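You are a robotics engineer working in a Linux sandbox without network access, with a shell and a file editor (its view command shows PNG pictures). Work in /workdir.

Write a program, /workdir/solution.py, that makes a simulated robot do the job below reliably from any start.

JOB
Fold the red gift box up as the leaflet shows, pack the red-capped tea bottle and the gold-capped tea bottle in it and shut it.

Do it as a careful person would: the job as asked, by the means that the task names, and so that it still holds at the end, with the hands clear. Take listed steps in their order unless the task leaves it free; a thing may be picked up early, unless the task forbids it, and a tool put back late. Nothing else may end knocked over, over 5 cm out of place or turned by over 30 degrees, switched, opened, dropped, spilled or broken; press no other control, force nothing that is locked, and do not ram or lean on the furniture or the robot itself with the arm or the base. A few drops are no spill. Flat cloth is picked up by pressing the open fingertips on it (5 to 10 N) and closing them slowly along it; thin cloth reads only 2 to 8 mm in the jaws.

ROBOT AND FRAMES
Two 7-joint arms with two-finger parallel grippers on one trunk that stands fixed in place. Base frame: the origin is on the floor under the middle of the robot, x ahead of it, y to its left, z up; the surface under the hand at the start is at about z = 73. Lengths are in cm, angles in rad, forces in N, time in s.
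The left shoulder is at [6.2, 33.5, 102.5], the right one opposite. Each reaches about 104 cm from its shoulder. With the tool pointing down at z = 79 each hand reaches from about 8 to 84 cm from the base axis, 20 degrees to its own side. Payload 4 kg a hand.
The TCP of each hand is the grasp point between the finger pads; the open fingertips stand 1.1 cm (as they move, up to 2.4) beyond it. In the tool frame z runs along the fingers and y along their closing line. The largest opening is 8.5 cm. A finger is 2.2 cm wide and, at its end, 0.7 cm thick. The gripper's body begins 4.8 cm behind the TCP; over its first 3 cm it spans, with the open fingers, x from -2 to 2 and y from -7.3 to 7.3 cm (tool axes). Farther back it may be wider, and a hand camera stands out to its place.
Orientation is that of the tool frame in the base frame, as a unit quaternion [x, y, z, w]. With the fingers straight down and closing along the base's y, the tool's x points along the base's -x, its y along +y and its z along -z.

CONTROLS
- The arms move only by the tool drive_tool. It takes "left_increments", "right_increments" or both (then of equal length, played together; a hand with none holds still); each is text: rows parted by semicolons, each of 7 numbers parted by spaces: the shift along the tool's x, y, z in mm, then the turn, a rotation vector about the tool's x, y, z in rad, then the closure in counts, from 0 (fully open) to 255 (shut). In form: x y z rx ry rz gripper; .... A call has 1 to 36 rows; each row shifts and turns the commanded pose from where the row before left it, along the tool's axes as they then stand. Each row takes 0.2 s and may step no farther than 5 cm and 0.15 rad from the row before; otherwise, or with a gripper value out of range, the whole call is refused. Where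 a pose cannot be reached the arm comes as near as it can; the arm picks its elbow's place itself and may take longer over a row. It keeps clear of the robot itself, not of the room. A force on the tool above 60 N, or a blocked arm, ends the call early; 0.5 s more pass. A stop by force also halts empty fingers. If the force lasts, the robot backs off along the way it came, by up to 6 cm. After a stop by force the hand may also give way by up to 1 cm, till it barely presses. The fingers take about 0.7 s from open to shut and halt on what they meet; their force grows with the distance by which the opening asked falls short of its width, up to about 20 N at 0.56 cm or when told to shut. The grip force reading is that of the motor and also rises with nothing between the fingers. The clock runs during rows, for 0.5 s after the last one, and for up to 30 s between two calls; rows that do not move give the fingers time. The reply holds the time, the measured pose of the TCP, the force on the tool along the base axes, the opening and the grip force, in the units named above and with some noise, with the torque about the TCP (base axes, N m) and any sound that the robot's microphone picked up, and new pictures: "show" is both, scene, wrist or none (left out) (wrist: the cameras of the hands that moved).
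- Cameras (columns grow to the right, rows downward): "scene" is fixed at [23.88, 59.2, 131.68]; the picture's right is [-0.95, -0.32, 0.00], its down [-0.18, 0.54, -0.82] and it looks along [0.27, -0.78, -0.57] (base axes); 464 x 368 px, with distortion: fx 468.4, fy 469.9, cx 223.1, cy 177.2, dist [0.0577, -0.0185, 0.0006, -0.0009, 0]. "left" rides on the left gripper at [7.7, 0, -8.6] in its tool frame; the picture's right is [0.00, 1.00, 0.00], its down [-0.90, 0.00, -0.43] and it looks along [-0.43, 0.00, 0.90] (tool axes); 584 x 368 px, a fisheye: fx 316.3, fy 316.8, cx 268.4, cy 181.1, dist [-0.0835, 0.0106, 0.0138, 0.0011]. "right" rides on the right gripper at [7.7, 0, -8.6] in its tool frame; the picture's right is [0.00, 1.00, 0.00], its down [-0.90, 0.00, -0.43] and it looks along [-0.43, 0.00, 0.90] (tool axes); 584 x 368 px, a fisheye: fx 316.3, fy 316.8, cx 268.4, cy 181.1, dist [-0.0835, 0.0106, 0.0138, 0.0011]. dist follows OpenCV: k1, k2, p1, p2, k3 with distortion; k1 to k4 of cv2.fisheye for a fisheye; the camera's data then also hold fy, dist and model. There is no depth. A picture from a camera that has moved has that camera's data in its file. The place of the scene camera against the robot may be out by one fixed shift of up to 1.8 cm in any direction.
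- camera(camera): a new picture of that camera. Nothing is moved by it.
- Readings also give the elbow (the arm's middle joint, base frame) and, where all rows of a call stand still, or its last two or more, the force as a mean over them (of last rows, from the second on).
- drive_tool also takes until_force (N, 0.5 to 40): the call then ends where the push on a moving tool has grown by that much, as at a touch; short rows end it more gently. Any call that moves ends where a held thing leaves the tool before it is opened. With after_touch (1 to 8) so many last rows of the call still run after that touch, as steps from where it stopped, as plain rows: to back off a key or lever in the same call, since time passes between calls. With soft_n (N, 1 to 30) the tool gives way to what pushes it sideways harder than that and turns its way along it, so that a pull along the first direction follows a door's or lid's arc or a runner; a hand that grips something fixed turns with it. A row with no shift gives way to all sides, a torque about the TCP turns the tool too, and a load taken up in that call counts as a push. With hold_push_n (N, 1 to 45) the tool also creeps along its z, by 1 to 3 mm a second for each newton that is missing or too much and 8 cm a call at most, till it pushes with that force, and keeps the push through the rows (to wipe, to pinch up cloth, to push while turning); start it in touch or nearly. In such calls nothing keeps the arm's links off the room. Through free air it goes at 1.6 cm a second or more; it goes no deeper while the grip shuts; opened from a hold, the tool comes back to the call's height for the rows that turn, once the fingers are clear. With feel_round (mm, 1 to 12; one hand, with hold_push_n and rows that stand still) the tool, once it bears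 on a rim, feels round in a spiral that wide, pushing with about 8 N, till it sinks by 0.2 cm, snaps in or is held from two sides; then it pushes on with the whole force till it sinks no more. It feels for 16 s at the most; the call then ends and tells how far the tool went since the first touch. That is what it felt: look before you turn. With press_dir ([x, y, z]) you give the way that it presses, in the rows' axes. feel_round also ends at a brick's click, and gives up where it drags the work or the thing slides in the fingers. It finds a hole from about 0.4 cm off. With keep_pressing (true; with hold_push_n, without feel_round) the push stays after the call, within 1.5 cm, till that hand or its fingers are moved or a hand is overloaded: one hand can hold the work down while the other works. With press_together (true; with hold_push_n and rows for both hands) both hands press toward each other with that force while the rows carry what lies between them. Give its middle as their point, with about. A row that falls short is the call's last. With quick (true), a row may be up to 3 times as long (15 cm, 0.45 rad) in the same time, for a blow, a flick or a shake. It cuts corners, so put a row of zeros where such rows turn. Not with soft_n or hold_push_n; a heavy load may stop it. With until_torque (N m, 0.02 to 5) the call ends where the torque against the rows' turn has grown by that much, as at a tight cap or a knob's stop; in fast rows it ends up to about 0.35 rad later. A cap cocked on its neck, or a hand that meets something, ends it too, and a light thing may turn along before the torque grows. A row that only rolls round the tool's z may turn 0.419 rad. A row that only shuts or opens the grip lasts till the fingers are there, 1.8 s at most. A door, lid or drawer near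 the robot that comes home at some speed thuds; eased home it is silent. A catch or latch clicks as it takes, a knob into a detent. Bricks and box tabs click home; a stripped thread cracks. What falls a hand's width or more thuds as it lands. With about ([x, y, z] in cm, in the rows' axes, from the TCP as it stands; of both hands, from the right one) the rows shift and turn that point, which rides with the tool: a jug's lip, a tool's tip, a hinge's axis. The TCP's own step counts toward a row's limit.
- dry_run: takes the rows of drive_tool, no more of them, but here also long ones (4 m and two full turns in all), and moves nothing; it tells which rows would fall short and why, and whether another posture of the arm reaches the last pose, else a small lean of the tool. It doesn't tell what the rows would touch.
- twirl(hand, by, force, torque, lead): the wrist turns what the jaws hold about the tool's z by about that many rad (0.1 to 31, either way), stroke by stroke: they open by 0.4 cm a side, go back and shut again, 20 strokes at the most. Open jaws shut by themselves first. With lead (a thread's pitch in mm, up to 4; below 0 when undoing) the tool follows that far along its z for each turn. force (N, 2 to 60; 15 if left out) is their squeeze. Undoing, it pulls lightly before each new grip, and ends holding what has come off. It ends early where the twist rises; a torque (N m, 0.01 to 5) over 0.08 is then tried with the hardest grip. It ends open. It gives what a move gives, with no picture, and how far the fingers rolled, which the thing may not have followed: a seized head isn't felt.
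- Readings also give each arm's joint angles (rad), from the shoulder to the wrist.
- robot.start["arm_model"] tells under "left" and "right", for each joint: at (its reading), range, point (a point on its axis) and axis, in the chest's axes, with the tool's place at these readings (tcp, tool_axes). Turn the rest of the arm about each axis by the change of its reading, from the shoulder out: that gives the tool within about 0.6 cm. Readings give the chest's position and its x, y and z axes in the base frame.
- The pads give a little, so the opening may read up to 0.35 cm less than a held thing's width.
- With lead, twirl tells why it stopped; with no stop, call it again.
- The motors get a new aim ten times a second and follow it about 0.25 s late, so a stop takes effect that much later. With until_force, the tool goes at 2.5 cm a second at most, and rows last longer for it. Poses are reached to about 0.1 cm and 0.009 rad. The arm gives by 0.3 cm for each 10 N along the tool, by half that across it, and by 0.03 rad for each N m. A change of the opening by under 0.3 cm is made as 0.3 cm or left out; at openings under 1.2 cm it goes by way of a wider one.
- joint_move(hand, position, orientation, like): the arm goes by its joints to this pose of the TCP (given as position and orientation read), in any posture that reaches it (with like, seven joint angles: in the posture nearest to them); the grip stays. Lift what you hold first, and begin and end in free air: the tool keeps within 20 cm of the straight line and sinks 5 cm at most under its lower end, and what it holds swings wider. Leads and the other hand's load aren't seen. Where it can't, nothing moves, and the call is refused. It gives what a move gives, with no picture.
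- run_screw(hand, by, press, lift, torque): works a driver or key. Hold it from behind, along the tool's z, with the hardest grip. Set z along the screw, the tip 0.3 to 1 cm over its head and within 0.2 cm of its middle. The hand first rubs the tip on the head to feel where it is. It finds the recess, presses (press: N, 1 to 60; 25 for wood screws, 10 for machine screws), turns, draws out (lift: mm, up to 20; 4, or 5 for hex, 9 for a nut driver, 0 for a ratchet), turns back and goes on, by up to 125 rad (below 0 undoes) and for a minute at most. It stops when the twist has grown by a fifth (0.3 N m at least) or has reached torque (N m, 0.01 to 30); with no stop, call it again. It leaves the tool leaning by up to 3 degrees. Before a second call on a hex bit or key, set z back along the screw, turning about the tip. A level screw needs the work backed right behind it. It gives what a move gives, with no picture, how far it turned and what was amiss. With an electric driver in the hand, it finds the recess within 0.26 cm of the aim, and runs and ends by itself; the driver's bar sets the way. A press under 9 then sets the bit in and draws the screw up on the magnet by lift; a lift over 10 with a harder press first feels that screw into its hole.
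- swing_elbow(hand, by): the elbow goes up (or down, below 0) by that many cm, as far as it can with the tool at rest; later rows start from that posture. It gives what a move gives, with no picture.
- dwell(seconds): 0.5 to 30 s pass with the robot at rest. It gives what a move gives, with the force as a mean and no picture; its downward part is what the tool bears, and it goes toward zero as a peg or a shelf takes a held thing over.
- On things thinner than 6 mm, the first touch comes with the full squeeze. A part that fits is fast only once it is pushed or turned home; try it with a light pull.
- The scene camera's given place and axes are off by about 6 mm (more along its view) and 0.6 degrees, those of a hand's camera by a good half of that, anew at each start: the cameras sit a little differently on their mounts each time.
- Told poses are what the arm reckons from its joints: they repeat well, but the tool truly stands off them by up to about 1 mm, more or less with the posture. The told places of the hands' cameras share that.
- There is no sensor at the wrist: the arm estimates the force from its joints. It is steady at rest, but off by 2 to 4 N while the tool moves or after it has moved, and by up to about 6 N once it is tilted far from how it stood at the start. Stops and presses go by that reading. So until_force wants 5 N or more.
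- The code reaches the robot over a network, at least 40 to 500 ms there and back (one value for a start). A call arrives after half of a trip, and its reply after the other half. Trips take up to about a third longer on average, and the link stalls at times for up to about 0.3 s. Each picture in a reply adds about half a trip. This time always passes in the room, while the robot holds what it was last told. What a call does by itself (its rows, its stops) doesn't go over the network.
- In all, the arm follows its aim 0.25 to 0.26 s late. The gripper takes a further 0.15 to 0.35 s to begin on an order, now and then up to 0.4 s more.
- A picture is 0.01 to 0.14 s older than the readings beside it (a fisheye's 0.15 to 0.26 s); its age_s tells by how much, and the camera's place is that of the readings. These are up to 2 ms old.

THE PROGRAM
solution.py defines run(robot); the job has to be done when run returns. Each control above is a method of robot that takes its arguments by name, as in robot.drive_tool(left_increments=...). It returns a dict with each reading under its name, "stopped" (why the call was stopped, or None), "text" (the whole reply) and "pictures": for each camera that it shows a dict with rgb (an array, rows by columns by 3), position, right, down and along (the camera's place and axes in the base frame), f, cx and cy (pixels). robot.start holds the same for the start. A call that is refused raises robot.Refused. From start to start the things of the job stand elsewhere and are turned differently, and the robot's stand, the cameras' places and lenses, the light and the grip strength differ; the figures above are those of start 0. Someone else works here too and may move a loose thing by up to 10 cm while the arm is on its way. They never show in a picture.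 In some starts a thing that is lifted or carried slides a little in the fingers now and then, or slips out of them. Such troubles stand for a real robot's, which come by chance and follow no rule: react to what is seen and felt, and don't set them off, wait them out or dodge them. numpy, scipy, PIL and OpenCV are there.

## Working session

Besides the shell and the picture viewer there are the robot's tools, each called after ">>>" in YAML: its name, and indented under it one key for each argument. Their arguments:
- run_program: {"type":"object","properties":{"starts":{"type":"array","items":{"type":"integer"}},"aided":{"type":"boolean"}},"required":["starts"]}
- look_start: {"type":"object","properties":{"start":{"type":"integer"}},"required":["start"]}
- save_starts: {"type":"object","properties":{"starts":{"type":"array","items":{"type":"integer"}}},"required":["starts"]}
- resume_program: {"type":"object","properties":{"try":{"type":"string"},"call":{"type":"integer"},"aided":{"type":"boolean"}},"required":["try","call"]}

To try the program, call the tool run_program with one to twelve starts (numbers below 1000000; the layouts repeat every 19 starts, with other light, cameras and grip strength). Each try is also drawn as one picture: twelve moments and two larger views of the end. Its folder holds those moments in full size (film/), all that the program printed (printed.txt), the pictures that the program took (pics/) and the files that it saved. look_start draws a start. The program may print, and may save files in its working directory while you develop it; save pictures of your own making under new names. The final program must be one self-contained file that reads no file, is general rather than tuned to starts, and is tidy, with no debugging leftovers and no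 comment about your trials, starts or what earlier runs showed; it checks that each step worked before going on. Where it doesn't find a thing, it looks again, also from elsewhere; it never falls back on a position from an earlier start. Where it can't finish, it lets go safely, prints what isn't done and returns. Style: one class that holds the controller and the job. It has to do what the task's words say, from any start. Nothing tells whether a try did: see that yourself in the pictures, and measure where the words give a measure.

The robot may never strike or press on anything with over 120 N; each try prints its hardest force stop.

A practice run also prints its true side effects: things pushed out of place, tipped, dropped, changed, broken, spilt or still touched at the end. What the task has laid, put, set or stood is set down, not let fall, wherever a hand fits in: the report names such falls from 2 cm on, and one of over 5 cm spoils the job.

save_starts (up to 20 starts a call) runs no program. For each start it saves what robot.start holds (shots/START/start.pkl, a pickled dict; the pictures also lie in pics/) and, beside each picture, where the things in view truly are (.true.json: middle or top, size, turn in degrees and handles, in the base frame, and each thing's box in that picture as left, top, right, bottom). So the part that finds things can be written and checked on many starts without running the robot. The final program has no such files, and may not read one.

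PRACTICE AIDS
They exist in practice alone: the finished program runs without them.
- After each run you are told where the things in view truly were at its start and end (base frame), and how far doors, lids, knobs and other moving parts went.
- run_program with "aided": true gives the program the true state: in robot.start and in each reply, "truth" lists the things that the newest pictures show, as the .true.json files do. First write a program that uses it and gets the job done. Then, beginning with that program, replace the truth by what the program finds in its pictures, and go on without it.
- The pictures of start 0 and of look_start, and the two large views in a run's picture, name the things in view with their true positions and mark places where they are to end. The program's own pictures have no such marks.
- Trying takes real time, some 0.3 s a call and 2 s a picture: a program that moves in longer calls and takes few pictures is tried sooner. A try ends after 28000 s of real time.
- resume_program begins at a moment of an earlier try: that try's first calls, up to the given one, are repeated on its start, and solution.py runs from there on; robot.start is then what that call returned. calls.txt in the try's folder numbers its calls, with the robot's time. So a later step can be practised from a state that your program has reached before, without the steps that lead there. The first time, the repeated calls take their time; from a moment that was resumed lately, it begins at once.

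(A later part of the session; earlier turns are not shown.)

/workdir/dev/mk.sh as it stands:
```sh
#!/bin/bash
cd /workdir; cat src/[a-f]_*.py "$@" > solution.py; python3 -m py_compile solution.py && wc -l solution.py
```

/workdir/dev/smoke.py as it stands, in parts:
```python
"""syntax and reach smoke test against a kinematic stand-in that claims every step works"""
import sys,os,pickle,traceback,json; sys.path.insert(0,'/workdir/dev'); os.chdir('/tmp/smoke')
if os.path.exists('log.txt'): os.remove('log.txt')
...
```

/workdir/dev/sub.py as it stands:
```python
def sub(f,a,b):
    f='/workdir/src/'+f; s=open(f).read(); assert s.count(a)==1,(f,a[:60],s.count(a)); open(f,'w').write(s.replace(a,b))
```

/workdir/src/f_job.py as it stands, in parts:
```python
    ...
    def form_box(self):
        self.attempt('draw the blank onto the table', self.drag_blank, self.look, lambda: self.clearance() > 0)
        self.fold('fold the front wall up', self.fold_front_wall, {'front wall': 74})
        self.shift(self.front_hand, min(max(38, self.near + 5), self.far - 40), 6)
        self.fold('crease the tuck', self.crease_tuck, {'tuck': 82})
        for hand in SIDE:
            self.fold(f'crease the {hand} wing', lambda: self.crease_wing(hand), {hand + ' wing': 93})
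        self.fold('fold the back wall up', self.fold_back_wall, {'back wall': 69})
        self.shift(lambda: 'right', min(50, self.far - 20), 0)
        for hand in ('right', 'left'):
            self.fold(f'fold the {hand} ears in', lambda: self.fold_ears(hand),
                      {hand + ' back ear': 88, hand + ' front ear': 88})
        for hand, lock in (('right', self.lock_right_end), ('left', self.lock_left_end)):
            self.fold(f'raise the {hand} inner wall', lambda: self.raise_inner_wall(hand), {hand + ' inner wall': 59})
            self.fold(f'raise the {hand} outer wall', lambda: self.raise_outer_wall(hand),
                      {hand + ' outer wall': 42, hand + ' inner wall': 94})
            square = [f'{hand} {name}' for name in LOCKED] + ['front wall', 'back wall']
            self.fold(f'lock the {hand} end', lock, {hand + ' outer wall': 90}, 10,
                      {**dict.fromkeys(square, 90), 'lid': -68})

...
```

```bash
cd /workdir; python3 - <<'E'
import sys; sys.path.insert(0,'/workdir/dev')
from sub import sub
sub('f_job.py','min(max(38, self.near + 5), self.far - 40)','min(38, self.far - 40)')
E
dev/mk.sh src/z_dev.py
```

```text
1303 solution.py
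```

>>> run_program:
  starts: [97,104,124,144,166,171,191,212,232,252,274,300]
  aided: true

```text
start 97: the program crashed; ended at 1017 s after 397 calls; force stops 0; side effects: gift tea/cap is still touched; picture: runs/059_start97/film.png
truly, at the start (base frame, cm): red gift box middle [46.3, 5.4, 73.1], turned -88.0 degrees; red-capped tea bottle middle [64.8, 30.3, 80.3], turned 122.0 degrees; red gift box inside top [46.7, 5.4, 73.3], turned -88.0 degrees; gold-capped tea bottle middle [43.6, -25.8, 80.3], turned -37.0 degrees; red bottle cap middle [64.8, 30.3, 87.2], turned 122.0 degrees; gold bottle cap middle [43.6, -25.8, 87.2], turned -37.0 degrees; red gift box right inner wall middle [46.9, -14.9, 73.1], turned to 0.0 degrees (shut 90.0, open 0.0); red gift box right wall top middle [46.8, -11.2, 73.1], turned to 0.0 degrees (shut 90.0, open 0.0); red gift box left inner wall middle [45.7, 25.7, 73.1], turned to 0.0 degrees (shut 90.0, open 0.0); red gift box right outer wall middle [46.6, -7.6, 73.1], turned to 0.0 degrees (shut 90.0, open 0.0); red gift box right back ear middle [56.5, -6.6, 73.1], turned to 0.0 degrees (shut 90.0, open 0.0); red gift box left wall top middle [45.8, 22.1, 73.1], turned to 0.0 degrees (shut 90.0, open 0.0); red gift box left back ear middle [55.8, 18.0, 73.1], turned to 0.0 degrees (shut 90.0, open 0.0); red gift box left outer wall middle [45.9, 18.4, 73.1], turned to 0.0 degrees (shut 90.0, open 0.0); red gift box right front ear middle [36.7, -7.2, 73.1], turned to -0.0 degrees (shut 90.0, open 0.0); red gift box left lid wing middle [66.0, 17.0, 73.1], turned to 0.0 degrees (shut 90.0, open 0.0)
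truly, at the end (base frame, cm): red gift box middle [50.6, 0.0, 73.1], turned -91.0 degrees; red-capped tea bottle middle [63.1, 45.1, 80.3], turned 124.0 degrees; red gift box inside top [51.0, 0.0, 73.3], turned -91.0 degrees; gold-capped tea bottle middle [49.8, -14.9, 81.1], turned -31.0 degrees; gold bottle cap middle [49.8, -14.9, 87.9], turned -31.0 degrees; red gift box right wall top middle [50.4, -9.3, 79.8], turned to 91.6 degrees (shut 90.0, open 0.0); red gift box right outer wall middle [50.4, -9.7, 76.5], turned to 89.6 degrees (shut 90.0, open 0.0); red gift box right inner wall middle [50.5, -8.9, 76.5], turned to 87.8 degrees (shut 90.0, open 0.0); red gift box right lid wing middle [62.3, -8.6, 84.9], turned to 92.7 degrees (shut 90.0, open 0.0); red gift box front wall middle [43.8, 0.1, 76.5], turned to 89.3 degrees (shut 90.0, open 0.0); red gift box back wall middle [57.3, -0.1, 76.5], turned to 89.1 degrees (shut 90.0, open 0.0); red gift box lid middle [63.3, -0.2, 82.6], turned to -64.5 degrees (shut 90.0, open 0.0); red gift box tuck flap middle [68.4, -0.3, 88.2], turned to 81.4 degrees (shut 90.0, open 0.0); red gift box left wall top middle [50.7, 9.3, 79.9], turned to 89.9 degrees (shut 90.0, open 0.0); red gift box left lid wing middle [62.5, 8.2, 84.9], turned to 92.6 degrees (shut 90.0, open 0.0); red gift box left inner wall middle [50.7, 8.9, 76.6], turned to 89.5 degrees (shut 90.0, open 0.0)
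truly, parts that move: red gift box right inner wall turns from 90 (shut) to 0 (open) degrees: 0 at the start, 0 to 154.7 on the way, 87.8 at the end; red gift box right wall top turns from 90 (shut) to 0 (open) degrees: 0 at the start, 0 to 93 on the way, 91.6 at the end; red gift box left inner wall turns from 90 (shut) to 0 (open) degrees: 0 at the start, 0 to 154.7 on the way, 89.5 at the end; red gift box right outer wall turns from 90 (shut) to 0 (open) degrees: 0 at the start, 0 to 90.5 on the way, 89.6 at the end; red gift box right back ear turns from 90 (shut) to 0 (open) degrees: 0 at the start, -0.6 to 150 on the way, 89.6 at the end; red gift box left wall top turns from 90 (shut) to 0 (open) degrees: 0 at the start, 0 to 91 on the way, 89.9 at the end; red gift box left back ear turns from 90 (shut) to 0 (open) degrees: 0 at the start, -0.6 to 151.3 on the way, 89.6 at the end; red gift box left outer wall turns from 90 (shut) to 0 (open) degrees: 0 at the start, 0 to 90.5 on the way, 89.6 at the end
While trying to fold the front wall up: a pose was out of reach.
Traceback (most recent call last):
  File "solution.py", line 1303, in run
    job = Dev(robot); job.run(); log('END', job.robot.changes())
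                      ~~~~~~~^^
  File "solution.py", line 1214, in run
    stage()
    ~~~~~^^
  File "solution.py", line 1201, in pack_bottles
    self.pack(first, (5, .5), 3)
    ~~~~~~~~~^^^^^^^^^^^^^^^^^^^
  File "solution.py", line 1197, in pack
    self.attempt(f'pack the {name}-capped bottle', step, look, lambda: self.lying(name) and self.in_box(name), 8)
    ~~~~~~~~~~~~^^^^^^^^^^^^^^^^^^^^^^^^^^^^^^^^^^^^^^^^^^^^^^^^^^^^^^^^^^^^^^^^^^^^^^^^^^^^^^^^^^^^^^^^^^^^^^^^^
  File "solution.py", line 1132, in attempt
    step()
    ~~~~^^
  File "solution.py", line 1190, in step
    self.stand_in_box(name, spot)
    ~~~~~~~~~~~~~~~~~^^^^^^^^^^^^
  File "solution.py", line 1080, in stand_in_box
    self.carry(name, way_in + [(inside, 1)], BOARD)
    ~~~~~~~~~~^^^^^^^^^^^^^^^^^^^^^^^^^^^^^^^^^^^^^
  File "solution.py", line 1064, in carry
    self.watch(OTHER[hand])
    ~~~~~~~~~~^^^^^^^^^^^^^
  File "solution.py", line 601, in watch
    self.check_unmoved(self.views())
                       ~~~~~~~~~~^^
  File "solution.py", line 1287, in views
    s.record('views'); return super().views()
                              ~~~~~~~~~~~~~^^
  File "solution.py", line 373, in views
    hidden = cv2.dilate((~card & (red < 66)).astype(np.uint8), np.ones((5, 5))) & ~card | self.fingertips(view)
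                                                                                          ~~~~~~~~~~~~~~~^^^^^^
  File "solution.py", line 389, in fingertips
    (position, turn), opening = self.pose(view.hand), self.opening(view.hand)
                                ~~~~~~~~~^^^^^^^^^^^
  File "solution.py", line 252, in pose
    turn = Rotation.from_quat(self.readings[hand + '_orientation']).as_matrix()
                              ~~~~~~~~~~~~~^^^^^^^^^^^^^^^^^^^^^^^
KeyError: 'left_orientation'

start 104: the program crashed; ended at 1141 s after 439 calls; force stops 0; side effects: gift tea/cap is still touched; picture: runs/059_start104/film.png
truly, at the start (base frame, cm): red gift box middle [42.7, 0.8, 73.1], turned -85.0 degrees; red-capped tea bottle middle [49.4, 37.6, 80.3], turned -170.0 degrees; red gift box inside top [43.1, 0.8, 73.3], turned -85.0 degrees; gold-capped tea bottle middle [70.6, -25.3, 80.3], turned -93.0 degrees; red bottle cap middle [49.4, 37.6, 87.2], turned -170.0 degrees; yellow lane tag middle [50.5, -72.7, 75.7], turned -90.0 degrees; tag rack middle [50.5, -81.5, 73.9], turned -90.0 degrees; red gift box left inner wall middle [40.8, 21.0, 73.1], turned to 0.0 degrees (shut 90.0, open 0.0); red gift box left wall top middle [41.2, 17.4, 73.1], turned to 0.0 degrees (shut 90.0, open 0.0); red gift box left back ear middle [51.4, 14.0, 73.1], turned to 0.0 degrees (shut 90.0, open 0.0); red gift box left outer wall middle [41.5, 13.7, 73.1], turned to 0.0 degrees (shut 90.0, open 0.0); red gift box left lid wing middle [61.7, 13.7, 73.1], turned to 0.0 degrees (shut 90.0, open 0.0); red gift box left front ear middle [31.7, 12.1, 73.1], turned to -0.0 degrees (shut 90.0, open 0.0); red gift box back wall middle [52.8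, 1.8, 73.1], turned to -0.0 degrees (shut 90.0, open 0.0); red gift box lid middle [62.6, 2.7, 73.1], turned to -0.0 degrees (shut 90.0, open 0.0); red gift box front wall middle [32.8, -0.2, 73.1], turned to 0.0 degrees (shut 90.0, open 0.0)
truly, at the end (base frame, cm): red gift box middle [50.8, -0.6, 73.1], turned -90.0 degrees; red-capped tea bottle middle [62.9, 45.2, 80.3], turned -170.0 degrees; red gift box inside top [51.2, -0.6, 73.3], turned -90.0 degrees; gold-capped tea bottle middle [50.2, -15.8, 81.1], turned -96.0 degrees; gold bottle cap middle [50.2, -15.7, 87.9], turned -96.0 degrees; red gift box right wall top middle [50.8, -9.9, 79.9], turned to 83.5 degrees (shut 90.0, open 0.0); red gift box right outer wall middle [50.8, -10.3, 76.5], turned to 89.6 degrees (shut 90.0, open 0.0); red gift box right inner wall middle [50.8, -9.6, 76.6], turned to 95.8 degrees (shut 90.0, open 0.0); red gift box right lid wing middle [62.6, -9.0, 85.0], turned to 92.6 degrees (shut 90.0, open 0.0); red gift box front wall middle [44.1, -0.6, 76.5], turned to 89.3 degrees (shut 90.0, open 0.0); red gift box back wall middle [57.6, -0.6, 76.5], turned to 89.1 degrees (shut 90.0, open 0.0); red gift box lid middle [63.5, -0.7, 82.6], turned to -63.8 degrees (shut 90.0, open 0.0); red gift box tuck flap middle [68.6, -0.7, 88.3], turned to 81.5 degrees (shut 90.0, open 0.0); red gift box left wall top middle [50.8, 8.7, 79.9], turned to 82.4 degrees (shut 90.0, open 0.0); red gift box left lid wing middle [62.6, 7.7, 85.0], turned to 92.2 degrees (shut 90.0, open 0.0); red gift box left inner wall middle [50.8, 8.3, 76.6], turned to 96.9 degrees (shut 90.0, open 0.0)
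truly, parts that move: red gift box left inner wall turns from 90 (shut) to 0 (open) degrees: 0 at the start, -0.1 to 154.6 on the way, 96.9 at the end; red gift box left wall top turns from 90 (shut) to 0 (open) degrees: 0 at the start, 0 to 83.6 on the way, 82.4 at the end; red gift box left back ear turns from 90 (shut) to 0 (open) degrees: 0 at the start, -0.2 to 151.4 on the way, 89.6 at the end; red gift box left outer wall turns from 90 (shut) to 0 (open) degrees: 0 at the start, 0 to 90.5 on the way, 89.6 at the end; red gift box left lid wing turns from 90 (shut) to 0 (open) degrees: 0 at the start, 0 to 157.4 on the way, 92.2 at the end; red gift box left front ear turns from 90 (shut) to 0 (open) degrees: -0 at the start, -0 to 150.3 on the way, 89.6 at the end; red gift box back wall turns from 90 (shut) to 0 (open) degrees: -0 at the start, -0 to 134.3 on the way, 89.1 at the end; red gift box lid turns from 90 (shut) to 0 (open) degrees: -0 at the start, -105.2 to 8.8 on the way, -63.8 at the end
Traceback (most recent call last):
  File "solution.py", line 1303, in run
    job = Dev(robot); job.run(); log('END', job.robot.changes())
                      ~~~~~~~^^
  File "solution.py", line 1214, in run
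    stage()
    ~~~~~^^
  File "solution.py", line 1201, in pack_bottles
    self.pack(first, (5, .5), 3)
    ~~~~~~~~~^^^^^^^^^^^^^^^^^^^
  File "solution.py", line 1197, in pack
    self.attempt(f'pack the {name}-capped bottle', step, look, lambda: self.lying(name) and self.in_box(name), 8)
    ~~~~~~~~~~~~^^^^^^^^^^^^^^^^^^^^^^^^^^^^^^^^^^^^^^^^^^^^^^^^^^^^^^^^^^^^^^^^^^^^^^^^^^^^^^^^^^^^^^^^^^^^^^^^^
  File "solution.py", line 1132, in attempt
    step()
    ~~~~^^
  File "solution.py", line 1190, in step
    self.stand_in_box(name, spot)
    ~~~~~~~~~~~~~~~~~^^^^^^^^^^^^
  File "solution.py", line 1080, in stand_in_box
    self.carry(name, way_in + [(inside, 1)], BOARD)
    ~~~~~~~~~~^^^^^^^^^^^^^^^^^^^^^^^^^^^^^^^^^^^^^
  File "solution.py", line 1064, in carry
    self.watch(OTHER[hand])
    ~~~~~~~~~~^^^^^^^^^^^^^
  File "solution.py", line 601, in watch
    self.check_unmoved(self.views())
                       ~~~~~~~~~~^^
  File "solution.py", line 1287, in views
    s.record('views'); return super().views()
                              ~~~~~~~~~~~~~^^
  File "solution.py", line 373, in views
    hidden = cv2.dilate((~card & (red < 66)).astype(np.uint8), np.ones((5, 5))) & ~card | self.fingertips(view)
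                                                                                          ~~~~~~~~~~~~~~~^^^^^^
  File "solution.py", line 389, in fingertips
    (position, turn), opening = self.pose(view.hand), self.opening(view.hand)
                                ~~~~~~~~~^^^^^^^^^^^
  File "solution.py", line 252, in pose
    turn = Rotation.from_quat(self.readings[hand + '_orientation']).as_matrix()
                              ~~~~~~~~~~~~~^^^^^^^^^^^^^^^^^^^^^^^
KeyError: 'left_orientation'

start 124: the program crashed; ended at 965 s after 360 calls; force stops 0; side effects: gift tea/cap is still touched; picture: runs/059_start124/film.png
truly, at the start (base frame, cm): red gift box middle [50.4, 1.8, 73.1], turned -124.0 degrees; red-capped tea bottle middle [41.2, 30.9, 80.3], turned 153.0 degrees; red gift box inside top [50.7, 1.5, 73.3], turned -124.0 degrees; gold-capped tea bottle middle [62.4, -30.9, 80.3], turned 143.0 degrees; red bottle cap middle [41.2, 30.9, 87.2], turned 153.0 degrees; yellow lane tag middle [55.5, -72.7, 75.7], turned -90.0 degrees; red gift box left front ear middle [48.9, 17.5, 73.1], turned to -0.0 degrees (shut 90.0, open 0.0); red gift box left outer wall middle [57.6, 12.6, 73.1], turned to 0.0 degrees (shut 90.0, open 0.0); red gift box left wall top middle [59.6, 15.7, 73.1], turned to 0.0 degrees (shut 90.0, open 0.0); red gift box left inner wall middle [61.6, 18.7, 73.1], turned to 0.0 degrees (shut 90.0, open 0.0); tag rack middle [55.5, -81.5, 73.9], turned -90.0 degrees; red gift box front wall middle [42.0, 7.3, 73.1], turned to 0.0 degrees (shut 90.0, open 0.0); red gift box left back ear middle [65.5, 6.6, 73.1], turned to 0.0 degrees (shut 90.0, open 0.0); red gift box back wall middle [58.8, -3.8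, 73.1], turned to -0.0 degrees (shut 90.0, open 0.0); red gift box right front ear middle [35.3, -3.0, 73.1], turned to -0.0 degrees (shut 90.0, open 0.0); gold bottle cap middle [62.4, -30.9, 87.2], turned 143.0 degrees
truly, at the end (base frame, cm): red gift box middle [50.8, -0.8, 73.1], turned -87.0 degrees; red-capped tea bottle middle [63.0, 44.9, 80.3], turned 155.0 degrees; red gift box inside top [51.2, -0.8, 73.3], turned -87.0 degrees; gold-capped tea bottle middle [50.9, -15.6, 81.1], turned 143.0 degrees; gold bottle cap middle [50.9, -15.6, 87.9], turned 143.0 degrees; red gift box right wall top middle [51.2, -10.1, 79.8], turned to 91.4 degrees (shut 90.0, open 0.0); red gift box right outer wall middle [51.2, -10.4, 76.5], turned to 89.6 degrees (shut 90.0, open 0.0); red gift box right inner wall middle [51.2, -9.7, 76.5], turned to 88.0 degrees (shut 90.0, open 0.0); red gift box right lid wing middle [63.1, -8.6, 84.8], turned to 93.0 degrees (shut 90.0, open 0.0); red gift box front wall middle [44.1, -1.1, 76.5], turned to 89.4 degrees (shut 90.0, open 0.0); red gift box back wall middle [57.5, -0.5, 76.5], turned to 89.2 degrees (shut 90.0, open 0.0); red gift box lid middle [63.6, -0.2, 82.4], turned to -66.1 degrees (shut 90.0, open 0.0); red gift box tuck flap middle [68.8, 0.1, 87.9], turned to 82.5 degrees (shut 90.0, open 0.0); red gift box left wall top middle [50.4, 8.5, 79.9], turned to 85.9 degrees (shut 90.0, open 0.0); red gift box left lid wing middle [62.3, 8.1, 84.8], turned to 93.0 degrees (shut 90.0, open 0.0); red gift box left inner wall middle [50.4, 8.2, 76.6], turned to 93.5 degrees (shut 90.0, open 0.0)
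truly, parts that move: red gift box left front ear turns from 90 (shut) to 0 (open) degrees: -0 at the start, -0 to 149.5 on the way, 89.6 at the end; red gift box left outer wall turns from 90 (shut) to 0 (open) degrees: 0 at the start, 0 to 90.5 on the way, 89.6 at the end; red gift box left wall top turns from 90 (shut) to 0 (open) degrees: 0 at the start, 0 to 87 on the way, 85.9 at the end; red gift box left inner wall turns from 90 (shut) to 0 (open) degrees: 0 at the start, 0 to 154.6 on the way, 93.5 at the end; red gift box front wall turns from 90 (shut) to 0 (open) degrees: 0 at the start, 0 to 133.2 on the way, 89.4 at the end; red gift box left back ear turns from 90 (shut) to 0 (open) degrees: 0 at the start, -0.7 to 151.1 on the way, 89.6 at the end; red gift box back wall turns from 90 (shut) to 0 (open) degrees: -0 at the start, -0.3 to 134.7 on the way, 89.2 at the end; red gift box right front ear turns from 90 (shut) to 0 (open) degrees: -0 at the start, -0 to 148.5 on the way, 89.6 at the end
Traceback (most recent call last):
  File "solution.py", line 1303, in run
    job = Dev(robot); job.run(); log('END', job.robot.changes())
                      ~~~~~~~^^
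  File "solution.py", line 1214, in run
    stage()
    ~~~~~^^
  File "solution.py", line 1201, in pack_bottles
    self.pack(first, (5, .5), 3)
    ~~~~~~~~~^^^^^^^^^^^^^^^^^^^
  File "solution.py", line 1197, in pack
    self.attempt(f'pack the {name}-capped bottle', step, look, lambda: self.lying(name) and self.in_box(name), 8)
    ~~~~~~~~~~~~^^^^^^^^^^^^^^^^^^^^^^^^^^^^^^^^^^^^^^^^^^^^^^^^^^^^^^^^^^^^^^^^^^^^^^^^^^^^^^^^^^^^^^^^^^^^^^^^^
  File "solution.py", line 1132, in attempt
    step()
    ~~~~^^
  File "solution.py", line 1190, in step
    self.stand_in_box(name, spot)
    ~~~~~~~~~~~~~~~~~^^^^^^^^^^^^
  File "solution.py", line 1080, in stand_in_box
    self.carry(name, way_in + [(inside, 1)], BOARD)
    ~~~~~~~~~~^^^^^^^^^^^^^^^^^^^^^^^^^^^^^^^^^^^^^
  File "solution.py", line 1064, in carry
    self.watch(OTHER[hand])
    ~~~~~~~~~~^^^^^^^^^^^^^
  File "solution.py", line 601, in watch
    self.check_unmoved(self.views())
                       ~~~~~~~~~~^^
  File "solution.py", line 1287, in views
    s.record('views'); return super().views()
                              ~~~~~~~~~~~~~^^
  File "solution.py", line 373, in views
    hidden = cv2.dilate((~card & (red < 66)).astype(np.uint8), np.ones((5, 5))) & ~card | self.fingertips(view)
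                                                                                          ~~~~~~~~~~~~~~~^^^^^^
  File "solution.py", line 389, in fingertips
    (position, turn), opening = self.pose(view.hand), self.opening(view.hand)
                                ~~~~~~~~~^^^^^^^^^^^
  File "solution.py", line 252, in pose
    turn = Rotation.from_quat(self.readings[hand + '_orientation']).as_matrix()
                              ~~~~~~~~~~~~~^^^^^^^^^^^^^^^^^^^^^^^
KeyError: 'left_orientation'

start 144: the program crashed; ended at 947 s after 356 calls; force stops 0; side effects: gift tea/cap is still touched; picture: runs/059_start144/film.png
truly, at the start (base frame, cm): red gift box middle [49.8, -4.1, 73.1], turned -116.0 degrees; red-capped tea bottle middle [54.5, 37.9, 80.3], turned 107.0 degrees; red gift box inside top [50.2, -4.2, 73.3], turned -116.0 degrees; gold-capped tea bottle middle [73.8, -32.1, 80.3], turned -180.0 degrees; red bottle cap middle [54.5, 37.9, 87.2], turned 107.0 degrees; red gift box left front ear middle [46.2, 11.4, 73.1], turned to -0.0 degrees (shut 90.0, open 0.0); red gift box left inner wall middle [58.7, 14.2, 73.1], turned to 0.0 degrees (shut 90.0, open 0.0); red gift box left wall top middle [57.1, 11.0, 73.1], turned to 0.0 degrees (shut 90.0, open 0.0); red gift box left outer wall middle [55.5, 7.7, 73.1], turned to 0.0 degrees (shut 90.0, open 0.0); yellow lane tag middle [55.5, -72.7, 75.7], turned -90.0 degrees; red gift box left back ear middle [64.1, 2.7, 73.1], turned to 0.0 degrees (shut 90.0, open 0.0); red gift box front wall middle [40.8, 0.3, 73.1], turned to 0.0 degrees (shut 90.0, open 0.0); tag rack middle [55.5, -81.5, 73.9], turned -90.0 degrees; red gift box back wall middle [58.9, -8.4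, 73.1], turned to -0.0 degrees (shut 90.0, open 0.0); red gift box left lid wing middle [72.7, -2.8, 73.1], turned to 0.0 degrees (shut 90.0, open 0.0); red gift box right front ear middle [35.5, -10.8, 73.1], turned to -0.0 degrees (shut 90.0, open 0.0)
truly, at the end (base frame, cm): red gift box middle [50.4, -0.5, 73.1], turned -89.0 degrees; red-capped tea bottle middle [62.8, 45.0, 80.3], turned 105.0 degrees; red gift box inside top [50.8, -0.5, 73.3], turned -89.0 degrees; gold-capped tea bottle middle [50.2, -15.5, 81.2], turned -180.0 degrees; gold bottle cap middle [50.2, -15.5, 88.0], turned -180.0 degrees; red gift box right wall top middle [50.6, -9.9, 79.9], turned to 85.3 degrees (shut 90.0, open 0.0); red gift box right outer wall middle [50.6, -10.2, 76.5], turned to 89.6 degrees (shut 90.0, open 0.0); red gift box right inner wall middle [50.6, -9.5, 76.6], turned to 94.1 degrees (shut 90.0, open 0.0); red gift box right lid wing middle [62.4, -8.7, 85.0], turned to 93.2 degrees (shut 90.0, open 0.0); red gift box front wall middle [43.7, -0.7, 76.5], turned to 89.4 degrees (shut 90.0, open 0.0); red gift box back wall middle [57.2, -0.4, 76.5], turned to 89.2 degrees (shut 90.0, open 0.0); red gift box lid middle [63.2, -0.3, 82.6], turned to -64.2 degrees (shut 90.0, open 0.0); red gift box tuck flap middle [68.2, -0.2, 88.2], turned to 82.1 degrees (shut 90.0, open 0.0); red gift box left wall top middle [50.3, 8.8, 79.9], turned to 84.2 degrees (shut 90.0, open 0.0); red gift box left lid wing middle [62.1, 8.1, 84.9], turned to 93.0 degrees (shut 90.0, open 0.0); red gift box left inner wall middle [50.3, 8.4, 76.6], turned to 95.2 degrees (shut 90.0, open 0.0)
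truly, parts that move: red gift box left front ear turns from 90 (shut) to 0 (open) degrees: -0 at the start, -0 to 150 on the way, 89.6 at the end; red gift box left inner wall turns from 90 (shut) to 0 (open) degrees: 0 at the start, 0 to 154.7 on the way, 95.2 at the end; red gift box left wall top turns from 90 (shut) to 0 (open) degrees: 0 at the start, 0 to 85.4 on the way, 84.2 at the end; red gift box left outer wall turns from 90 (shut) to 0 (open) degrees: 0 at the start, 0 to 90.5 on the way, 89.6 at the end; red gift box left back ear turns from 90 (shut) to 0 (open) degrees: 0 at the start, 0 to 151.4 on the way, 89.6 at the end; red gift box front wall turns from 90 (shut) to 0 (open) degrees: 0 at the start, 0 to 132.2 on the way, 89.4 at the end; red gift box back wall turns from 90 (shut) to 0 (open) degrees: -0 at the start, -0.3 to 134.1 on the way, 89.2 at the end; red gift box left lid wing turns from 90 (shut) to 0 (open) degrees: 0 at the start, 0 to 158.3 on the way, 93 at the end
Traceback (most recent call last):
  File "solution.py", line 1303, in run
    job = Dev(robot); job.run(); log('END', job.robot.changes())
                      ~~~~~~~^^
  File "solution.py", line 1214, in run
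    stage()
    ~~~~~^^
  File "solution.py", line 1201, in pack_bottles
    self.pack(first, (5, .5), 3)
    ~~~~~~~~~^^^^^^^^^^^^^^^^^^^
  File "solution.py", line 1197, in pack
    self.attempt(f'pack the {name}-capped bottle', step, look, lambda: self.lying(name) and self.in_box(name), 8)
    ~~~~~~~~~~~~^^^^^^^^^^^^^^^^^^^^^^^^^^^^^^^^^^^^^^^^^^^^^^^^^^^^^^^^^^^^^^^^^^^^^^^^^^^^^^^^^^^^^^^^^^^^^^^^^
  File "solution.py", line 1132, in attempt
    step()
    ~~~~^^
  File "solution.py", line 1190, in step
    self.stand_in_box(name, spot)
    ~~~~~~~~~~~~~~~~~^^^^^^^^^^^^
  File "solution.py", line 1080, in stand_in_box
    self.carry(name, way_in + [(inside, 1)], BOARD)
    ~~~~~~~~~~^^^^^^^^^^^^^^^^^^^^^^^^^^^^^^^^^^^^^
  File "solution.py", line 1064, in carry
    self.watch(OTHER[hand])
    ~~~~~~~~~~^^^^^^^^^^^^^
  File "solution.py", line 601, in watch
    self.check_unmoved(self.views())
                       ~~~~~~~~~~^^
  File "solution.py", line 1287, in views
    s.record('views'); return super().views()
                              ~~~~~~~~~~~~~^^
  File "solution.py", line 373, in views
    hidden = cv2.dilate((~card & (red < 66)).astype(np.uint8), np.ones((5, 5))) & ~card | self.fingertips(view)
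                                                                                          ~~~~~~~~~~~~~~~^^^^^^
  File "solution.py", line 389, in fingertips
    (position, turn), opening = self.pose(view.hand), self.opening(view.hand)
                                ~~~~~~~~~^^^^^^^^^^^
  File "solution.py", line 252, in pose
    turn = Rotation.from_quat(self.readings[hand + '_orientation']).as_matrix()
                              ~~~~~~~~~~~~~^^^^^^^^^^^^^^^^^^^^^^^
KeyError: 'left_orientation'

start 166: the program crashed; ended at 1002 s after 353 calls; force stops 0; side effects: gift tea/cap is still touched; picture: runs/059_start166/film.png
truly, at the start (base frame, cm): red gift box middle [49.0, 5.0, 73.1], turned 148.0 degrees; red-capped tea bottle middle [53.8, 32.3, 80.3], turned -15.0 degrees; red gift box inside top [48.8, 4.6, 73.3], turned 148.0 degrees; gold-capped tea bottle middle [36.7, -30.5, 80.3], turned -108.0 degrees; red bottle cap middle [53.8, 32.3, 87.2], turned -15.0 degrees; gold bottle cap middle [36.7, -30.5, 87.2], turned -108.0 degrees; red gift box left lid wing middle [47.6, -17.9, 73.1], turned to 0.0 degrees (shut 90.0, open 0.0); red gift box left back ear middle [54.1, -10.0, 73.1], turned to 0.0 degrees (shut 90.0, open 0.0); red gift box lid middle [38.3, -11.9, 73.1], turned to 0.0 degrees (shut 90.0, open 0.0); red gift box right front ear middle [44.0, 20.0, 73.1], turned to -0.0 degrees (shut 90.0, open 0.0); red gift box back wall middle [43.6, -3.5, 73.1], turned to -0.0 degrees (shut 90.0, open 0.0); red gift box front wall middle [54.4, 13.4, 73.1], turned to 0.0 degrees (shut 90.0, open 0.0); red gift box left outer wall middle [60.0, -2.0, 73.1], turned to 0.0 degrees (shut 90.0, open 0.0); red gift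 box left wall top middle [63.1, -4.0, 73.1], turned to 0.0 degrees (shut 90.0, open 0.0); red gift box tuck flap middle [33.2, -19.9, 73.1], turned to -0.0 degrees (shut 90.0, open 0.0); red gift box left inner wall middle [66.2, -5.9, 73.1], turned to 0.0 degrees (shut 90.0, open 0.0)
truly, at the end (base frame, cm): red gift box middle [51.3, -0.6, 73.1], turned -88.0 degrees; red-capped tea bottle middle [63.0, 45.0, 80.3], turned -16.0 degrees; red gift box inside top [51.7, -0.6, 73.3], turned -88.0 degrees; gold-capped tea bottle middle [51.2, -15.7, 81.1], turned -107.0 degrees; gold bottle cap middle [51.2, -15.7, 87.9], turned -107.0 degrees; red gift box right wall top middle [51.6, -9.9, 79.9], turned to 84.9 degrees (shut 90.0, open 0.0); red gift box right outer wall middle [51.6, -10.3, 76.5], turned to 89.6 degrees (shut 90.0, open 0.0); red gift box right inner wall middle [51.6, -9.6, 76.6], turned to 94.5 degrees (shut 90.0, open 0.0); red gift box right lid wing middle [63.4, -8.6, 84.9], turned to 93.8 degrees (shut 90.0, open 0.0); red gift box front wall middle [44.6, -0.8, 76.5], turned to 89.4 degrees (shut 90.0, open 0.0); red gift box back wall middle [58.0, -0.4, 76.5], turned to 89.3 degrees (shut 90.0, open 0.0); red gift box lid middle [64.1, -0.2, 82.5], turned to -65.2 degrees (shut 90.0, open 0.0); red gift box tuck flap middle [69.1, -0.1, 88.1], turned to 82.5 degrees (shut 90.0, open 0.0); red gift box left wall top middle [51.0, 8.7, 79.8], turned to 90.7 degrees (shut 90.0, open 0.0); red gift box left lid wing middle [62.9, 8.1, 84.9], turned to 93.4 degrees (shut 90.0, open 0.0); red gift box left inner wall middle [51.0, 8.3, 76.5], turned to 88.7 degrees (shut 90.0, open 0.0)
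truly, parts that move: red gift box left lid wing turns from 90 (shut) to 0 (open) degrees: 0 at the start, 0 to 159.1 on the way, 93.4 at the end; red gift box left back ear turns from 90 (shut) to 0 (open) degrees: 0 at the start, -0.2 to 151.5 on the way, 89.6 at the end; red gift box lid turns from 90 (shut) to 0 (open) degrees: 0 at the start, -106.8 to 9 on the way, -65.2 at the end; red gift box right front ear turns from 90 (shut) to 0 (open) degrees: -0 at the start, -3 to 147.9 on the way, 89.6 at the end; red gift box back wall turns from 90 (shut) to 0 (open) degrees: -0 at the start, -0 to 134.3 on the way, 89.3 at the end; red gift box front wall turns from 90 (shut) to 0 (open) degrees: 0 at the start, 0 to 136.1 on the way, 89.4 at the end; red gift box left outer wall turns from 90 (shut) to 0 (open) degrees: 0 at the start, 0 to 90.5 on the way, 89.6 at the end; red gift box left wall top turns from 90 (shut) to 0 (open) degrees: 0 at the start, 0 to 91.8 on the way, 90.7 at the end
Traceback (most recent call last):
  File "solution.py", line 1303, in run
    job = Dev(robot); job.run(); log('END', job.robot.changes())
                      ~~~~~~~^^
  File "solution.py", line 1214, in run
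    stage()
    ~~~~~^^
  File "solution.py", line 1201, in pack_bottles
    self.pack(first, (5, .5), 3)
    ~~~~~~~~~^^^^^^^^^^^^^^^^^^^
  File "solution.py", line 1197, in pack
    self.attempt(f'pack the {name}-capped bottle', step, look, lambda: self.lying(name) and self.in_box(name), 8)
    ~~~~~~~~~~~~^^^^^^^^^^^^^^^^^^^^^^^^^^^^^^^^^^^^^^^^^^^^^^^^^^^^^^^^^^^^^^^^^^^^^^^^^^^^^^^^^^^^^^^^^^^^^^^^^
  File "solution.py", line 1132, in attempt
    step()
    ~~~~^^
  File "solution.py", line 1190, in step
    self.stand_in_box(name, spot)
    ~~~~~~~~~~~~~~~~~^^^^^^^^^^^^
  File "solution.py", line 1080, in stand_in_box
    self.carry(name, way_in + [(inside, 1)], BOARD)
    ~~~~~~~~~~^^^^^^^^^^^^^^^^^^^^^^^^^^^^^^^^^^^^^
  File "solution.py", line 1064, in carry
    self.watch(OTHER[hand])
    ~~~~~~~~~~^^^^^^^^^^^^^
  File "solution.py", line 601, in watch
    self.check_unmoved(self.views())
                       ~~~~~~~~~~^^
  File "solution.py", line 1287, in views
    s.record('views'); return super().views()
                              ~~~~~~~~~~~~~^^
  File "solution.py", line 373, in views
    hidden = cv2.dilate((~card & (red < 66)).astype(np.uint8), np.ones((5, 5))) & ~card | self.fingertips(view)
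                                                                                          ~~~~~~~~~~~~~~~^^^^^^
  File "solution.py", line 389, in fingertips
    (position, turn), opening = self.pose(view.hand), self.opening(view.hand)
                                ~~~~~~~~~^^^^^^^^^^^
  File "solution.py", line 252, in pose
    turn = Rotation.from_quat(self.readings[hand + '_orientation']).as_matrix()
                              ~~~~~~~~~~~~~^^^^^^^^^^^^^^^^^^^^^^^
KeyError: 'left_orientation'

start 171: the program crashed; ended at 1096 s after 353 calls; force stops 0; side effects: gift tea/cap is still touched; picture: runs/059_start171/film.png
truly, at the start (base frame, cm): red gift box middle [31.9, -11.8, 73.1], turned -88.0 degrees; red-capped tea bottle middle [47.5, 17.4, 80.3], turned -165.0 degrees; red gift box inside top [32.3, -11.8, 73.3], turned -88.0 degrees; gold-capped tea bottle middle [58.3, -36.5, 80.3], turned 162.0 degrees; gold bottle cap middle [58.3, -36.5, 87.2], turned 162.0 degrees; red bottle cap middle [47.5, 17.4, 87.2], turned -165.0 degrees; red gift box left lid wing middle [51.6, 0.0, 73.1], turned to 0.0 degrees (shut 90.0, open 0.0); red gift box left back ear middle [41.4, 0.9, 73.1], turned to 0.0 degrees (shut 90.0, open 0.0); red gift box lid middle [51.8, -11.1, 73.1], turned to -0.0 degrees (shut 90.0, open 0.0); gift box leaflet middle [78.9, -8.3, 86.3], turned -88.0 degrees; red gift box tuck flap middle [61.4, -10.7, 73.1], turned to -0.0 degrees (shut 90.0, open 0.0); red gift box right lid wing middle [52.4, -22.1, 73.1], turned to 0.0 degrees (shut 90.0, open 0.0); red gift box back wall middle [42.0, -11.4, 73.1], turned to -0.0 degrees (shut 90.0, open 0.0); red gift box right back ear middle [42.3,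 -23.7, 73.1], turned to 0.0 degrees (shut 90.0, open 0.0); red gift box left wall top middle [31.3, 4.9, 73.1], turned to 0.0 degrees (shut 90.0, open 0.0); red gift box right inner wall middle [32.7, -32.1, 73.1], turned to 0.0 degrees (shut 90.0, open 0.0)
truly, at the end (base frame, cm): red gift box middle [50.3, -0.2, 73.1], turned -88.0 degrees; red-capped tea bottle middle [63.3, 45.0, 80.3], turned -163.0 degrees; red gift box inside top [50.7, -0.1, 73.3], turned -88.0 degrees; gold-capped tea bottle middle [50.2, -15.1, 81.2], turned 161.0 degrees; gold bottle cap middle [50.2, -15.1, 88.0], turned 161.0 degrees; red gift box right wall top middle [50.6, -9.5, 79.9], turned to 85.1 degrees (shut 90.0, open 0.0); red gift box right outer wall middle [50.7, -9.8, 76.5], turned to 89.6 degrees (shut 90.0, open 0.0); red gift box right inner wall middle [50.6, -9.1, 76.6], turned to 94.3 degrees (shut 90.0, open 0.0); red gift box right lid wing middle [62.5, -8.0, 84.9], turned to 93.7 degrees (shut 90.0, open 0.0); red gift box front wall middle [43.5, -0.4, 76.5], turned to 89.3 degrees (shut 90.0, open 0.0); red gift box back wall middle [57.0, 0.1, 76.5], turned to 89.1 degrees (shut 90.0, open 0.0); red gift box lid middle [63.1, 0.3, 82.5], turned to -65.2 degrees (shut 90.0, open 0.0); red gift box tuck flap middle [68.1, 0.5, 88.0], turned to 83.7 degrees (shut 90.0, open 0.0); red gift box left wall top middle [49.9, 9.2, 79.9], turned to 79.6 degrees (shut 90.0, open 0.0); red gift box left lid wing middle [61.8, 8.7, 84.9], turned to 92.7 degrees (shut 90.0, open 0.0); red gift box left inner wall middle [49.9, 8.8, 76.7], turned to 99.7 degrees (shut 90.0, open 0.0)
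truly, parts that move: red gift box left lid wing turns from 90 (shut) to 0 (open) degrees: 0 at the start, 0 to 158.8 on the way, 92.7 at the end; red gift box left back ear turns from 90 (shut) to 0 (open) degrees: 0 at the start, -0.4 to 150.9 on the way, 89.6 at the end; red gift box lid turns from 90 (shut) to 0 (open) degrees: -0 at the start, -106.7 to 8.7 on the way, -65.2 at the end; red gift box tuck flap turns from 90 (shut) to 0 (open) degrees: -0 at the start, -0 to 144.1 on the way, 83.7 at the end; red gift box right lid wing turns from 90 (shut) to 0 (open) degrees: 0 at the start, 0 to 158.6 on the way, 93.7 at the end; red gift box back wall turns from 90 (shut) to 0 (open) degrees: -0 at the start, -0 to 134.4 on the way, 89.1 at the end; red gift box right back ear turns from 90 (shut) to 0 (open) degrees: 0 at the start, -0.4 to 147.1 on the way, 89.6 at the end; red gift box left wall top turns from 90 (shut) to 0 (open) degrees: 0 at the start, 0 to 80.7 on the way, 79.6 at the end
Traceback (most recent call last):
  File "solution.py", line 1303, in run
    job = Dev(robot); job.run(); log('END', job.robot.changes())
                      ~~~~~~~^^
  File "solution.py", line 1214, in run
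    stage()
    ~~~~~^^
  File "solution.py", line 1201, in pack_bottles
    self.pack(first, (5, .5), 3)
    ~~~~~~~~~^^^^^^^^^^^^^^^^^^^
  File "solution.py", line 1197, in pack
    self.attempt(f'pack the {name}-capped bottle', step, look, lambda: self.lying(name) and self.in_box(name), 8)
    ~~~~~~~~~~~~^^^^^^^^^^^^^^^^^^^^^^^^^^^^^^^^^^^^^^^^^^^^^^^^^^^^^^^^^^^^^^^^^^^^^^^^^^^^^^^^^^^^^^^^^^^^^^^^^
  File "solution.py", line 1132, in attempt
    step()
    ~~~~^^
  File "solution.py", line 1190, in step
    self.stand_in_box(name, spot)
    ~~~~~~~~~~~~~~~~~^^^^^^^^^^^^
  File "solution.py", line 1080, in stand_in_box
    self.carry(name, way_in + [(inside, 1)], BOARD)
    ~~~~~~~~~~^^^^^^^^^^^^^^^^^^^^^^^^^^^^^^^^^^^^^
  File "solution.py", line 1064, in carry
    self.watch(OTHER[hand])
    ~~~~~~~~~~^^^^^^^^^^^^^
  File "solution.py", line 601, in watch
    self.check_unmoved(self.views())
                       ~~~~~~~~~~^^
  File "solution.py", line 1287, in views
    s.record('views'); return super().views()
                              ~~~~~~~~~~~~~^^
  File "solution.py", line 373, in views
    hidden = cv2.dilate((~card & (red < 66)).astype(np.uint8), np.ones((5, 5))) & ~card | self.fingertips(view)
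                                                                                          ~~~~~~~~~~~~~~~^^^^^^
  File "solution.py", line 389, in fingertips
    (position, turn), opening = self.pose(view.hand), self.opening(view.hand)
                                ~~~~~~~~~^^^^^^^^^^^
  File "solution.py", line 252, in pose
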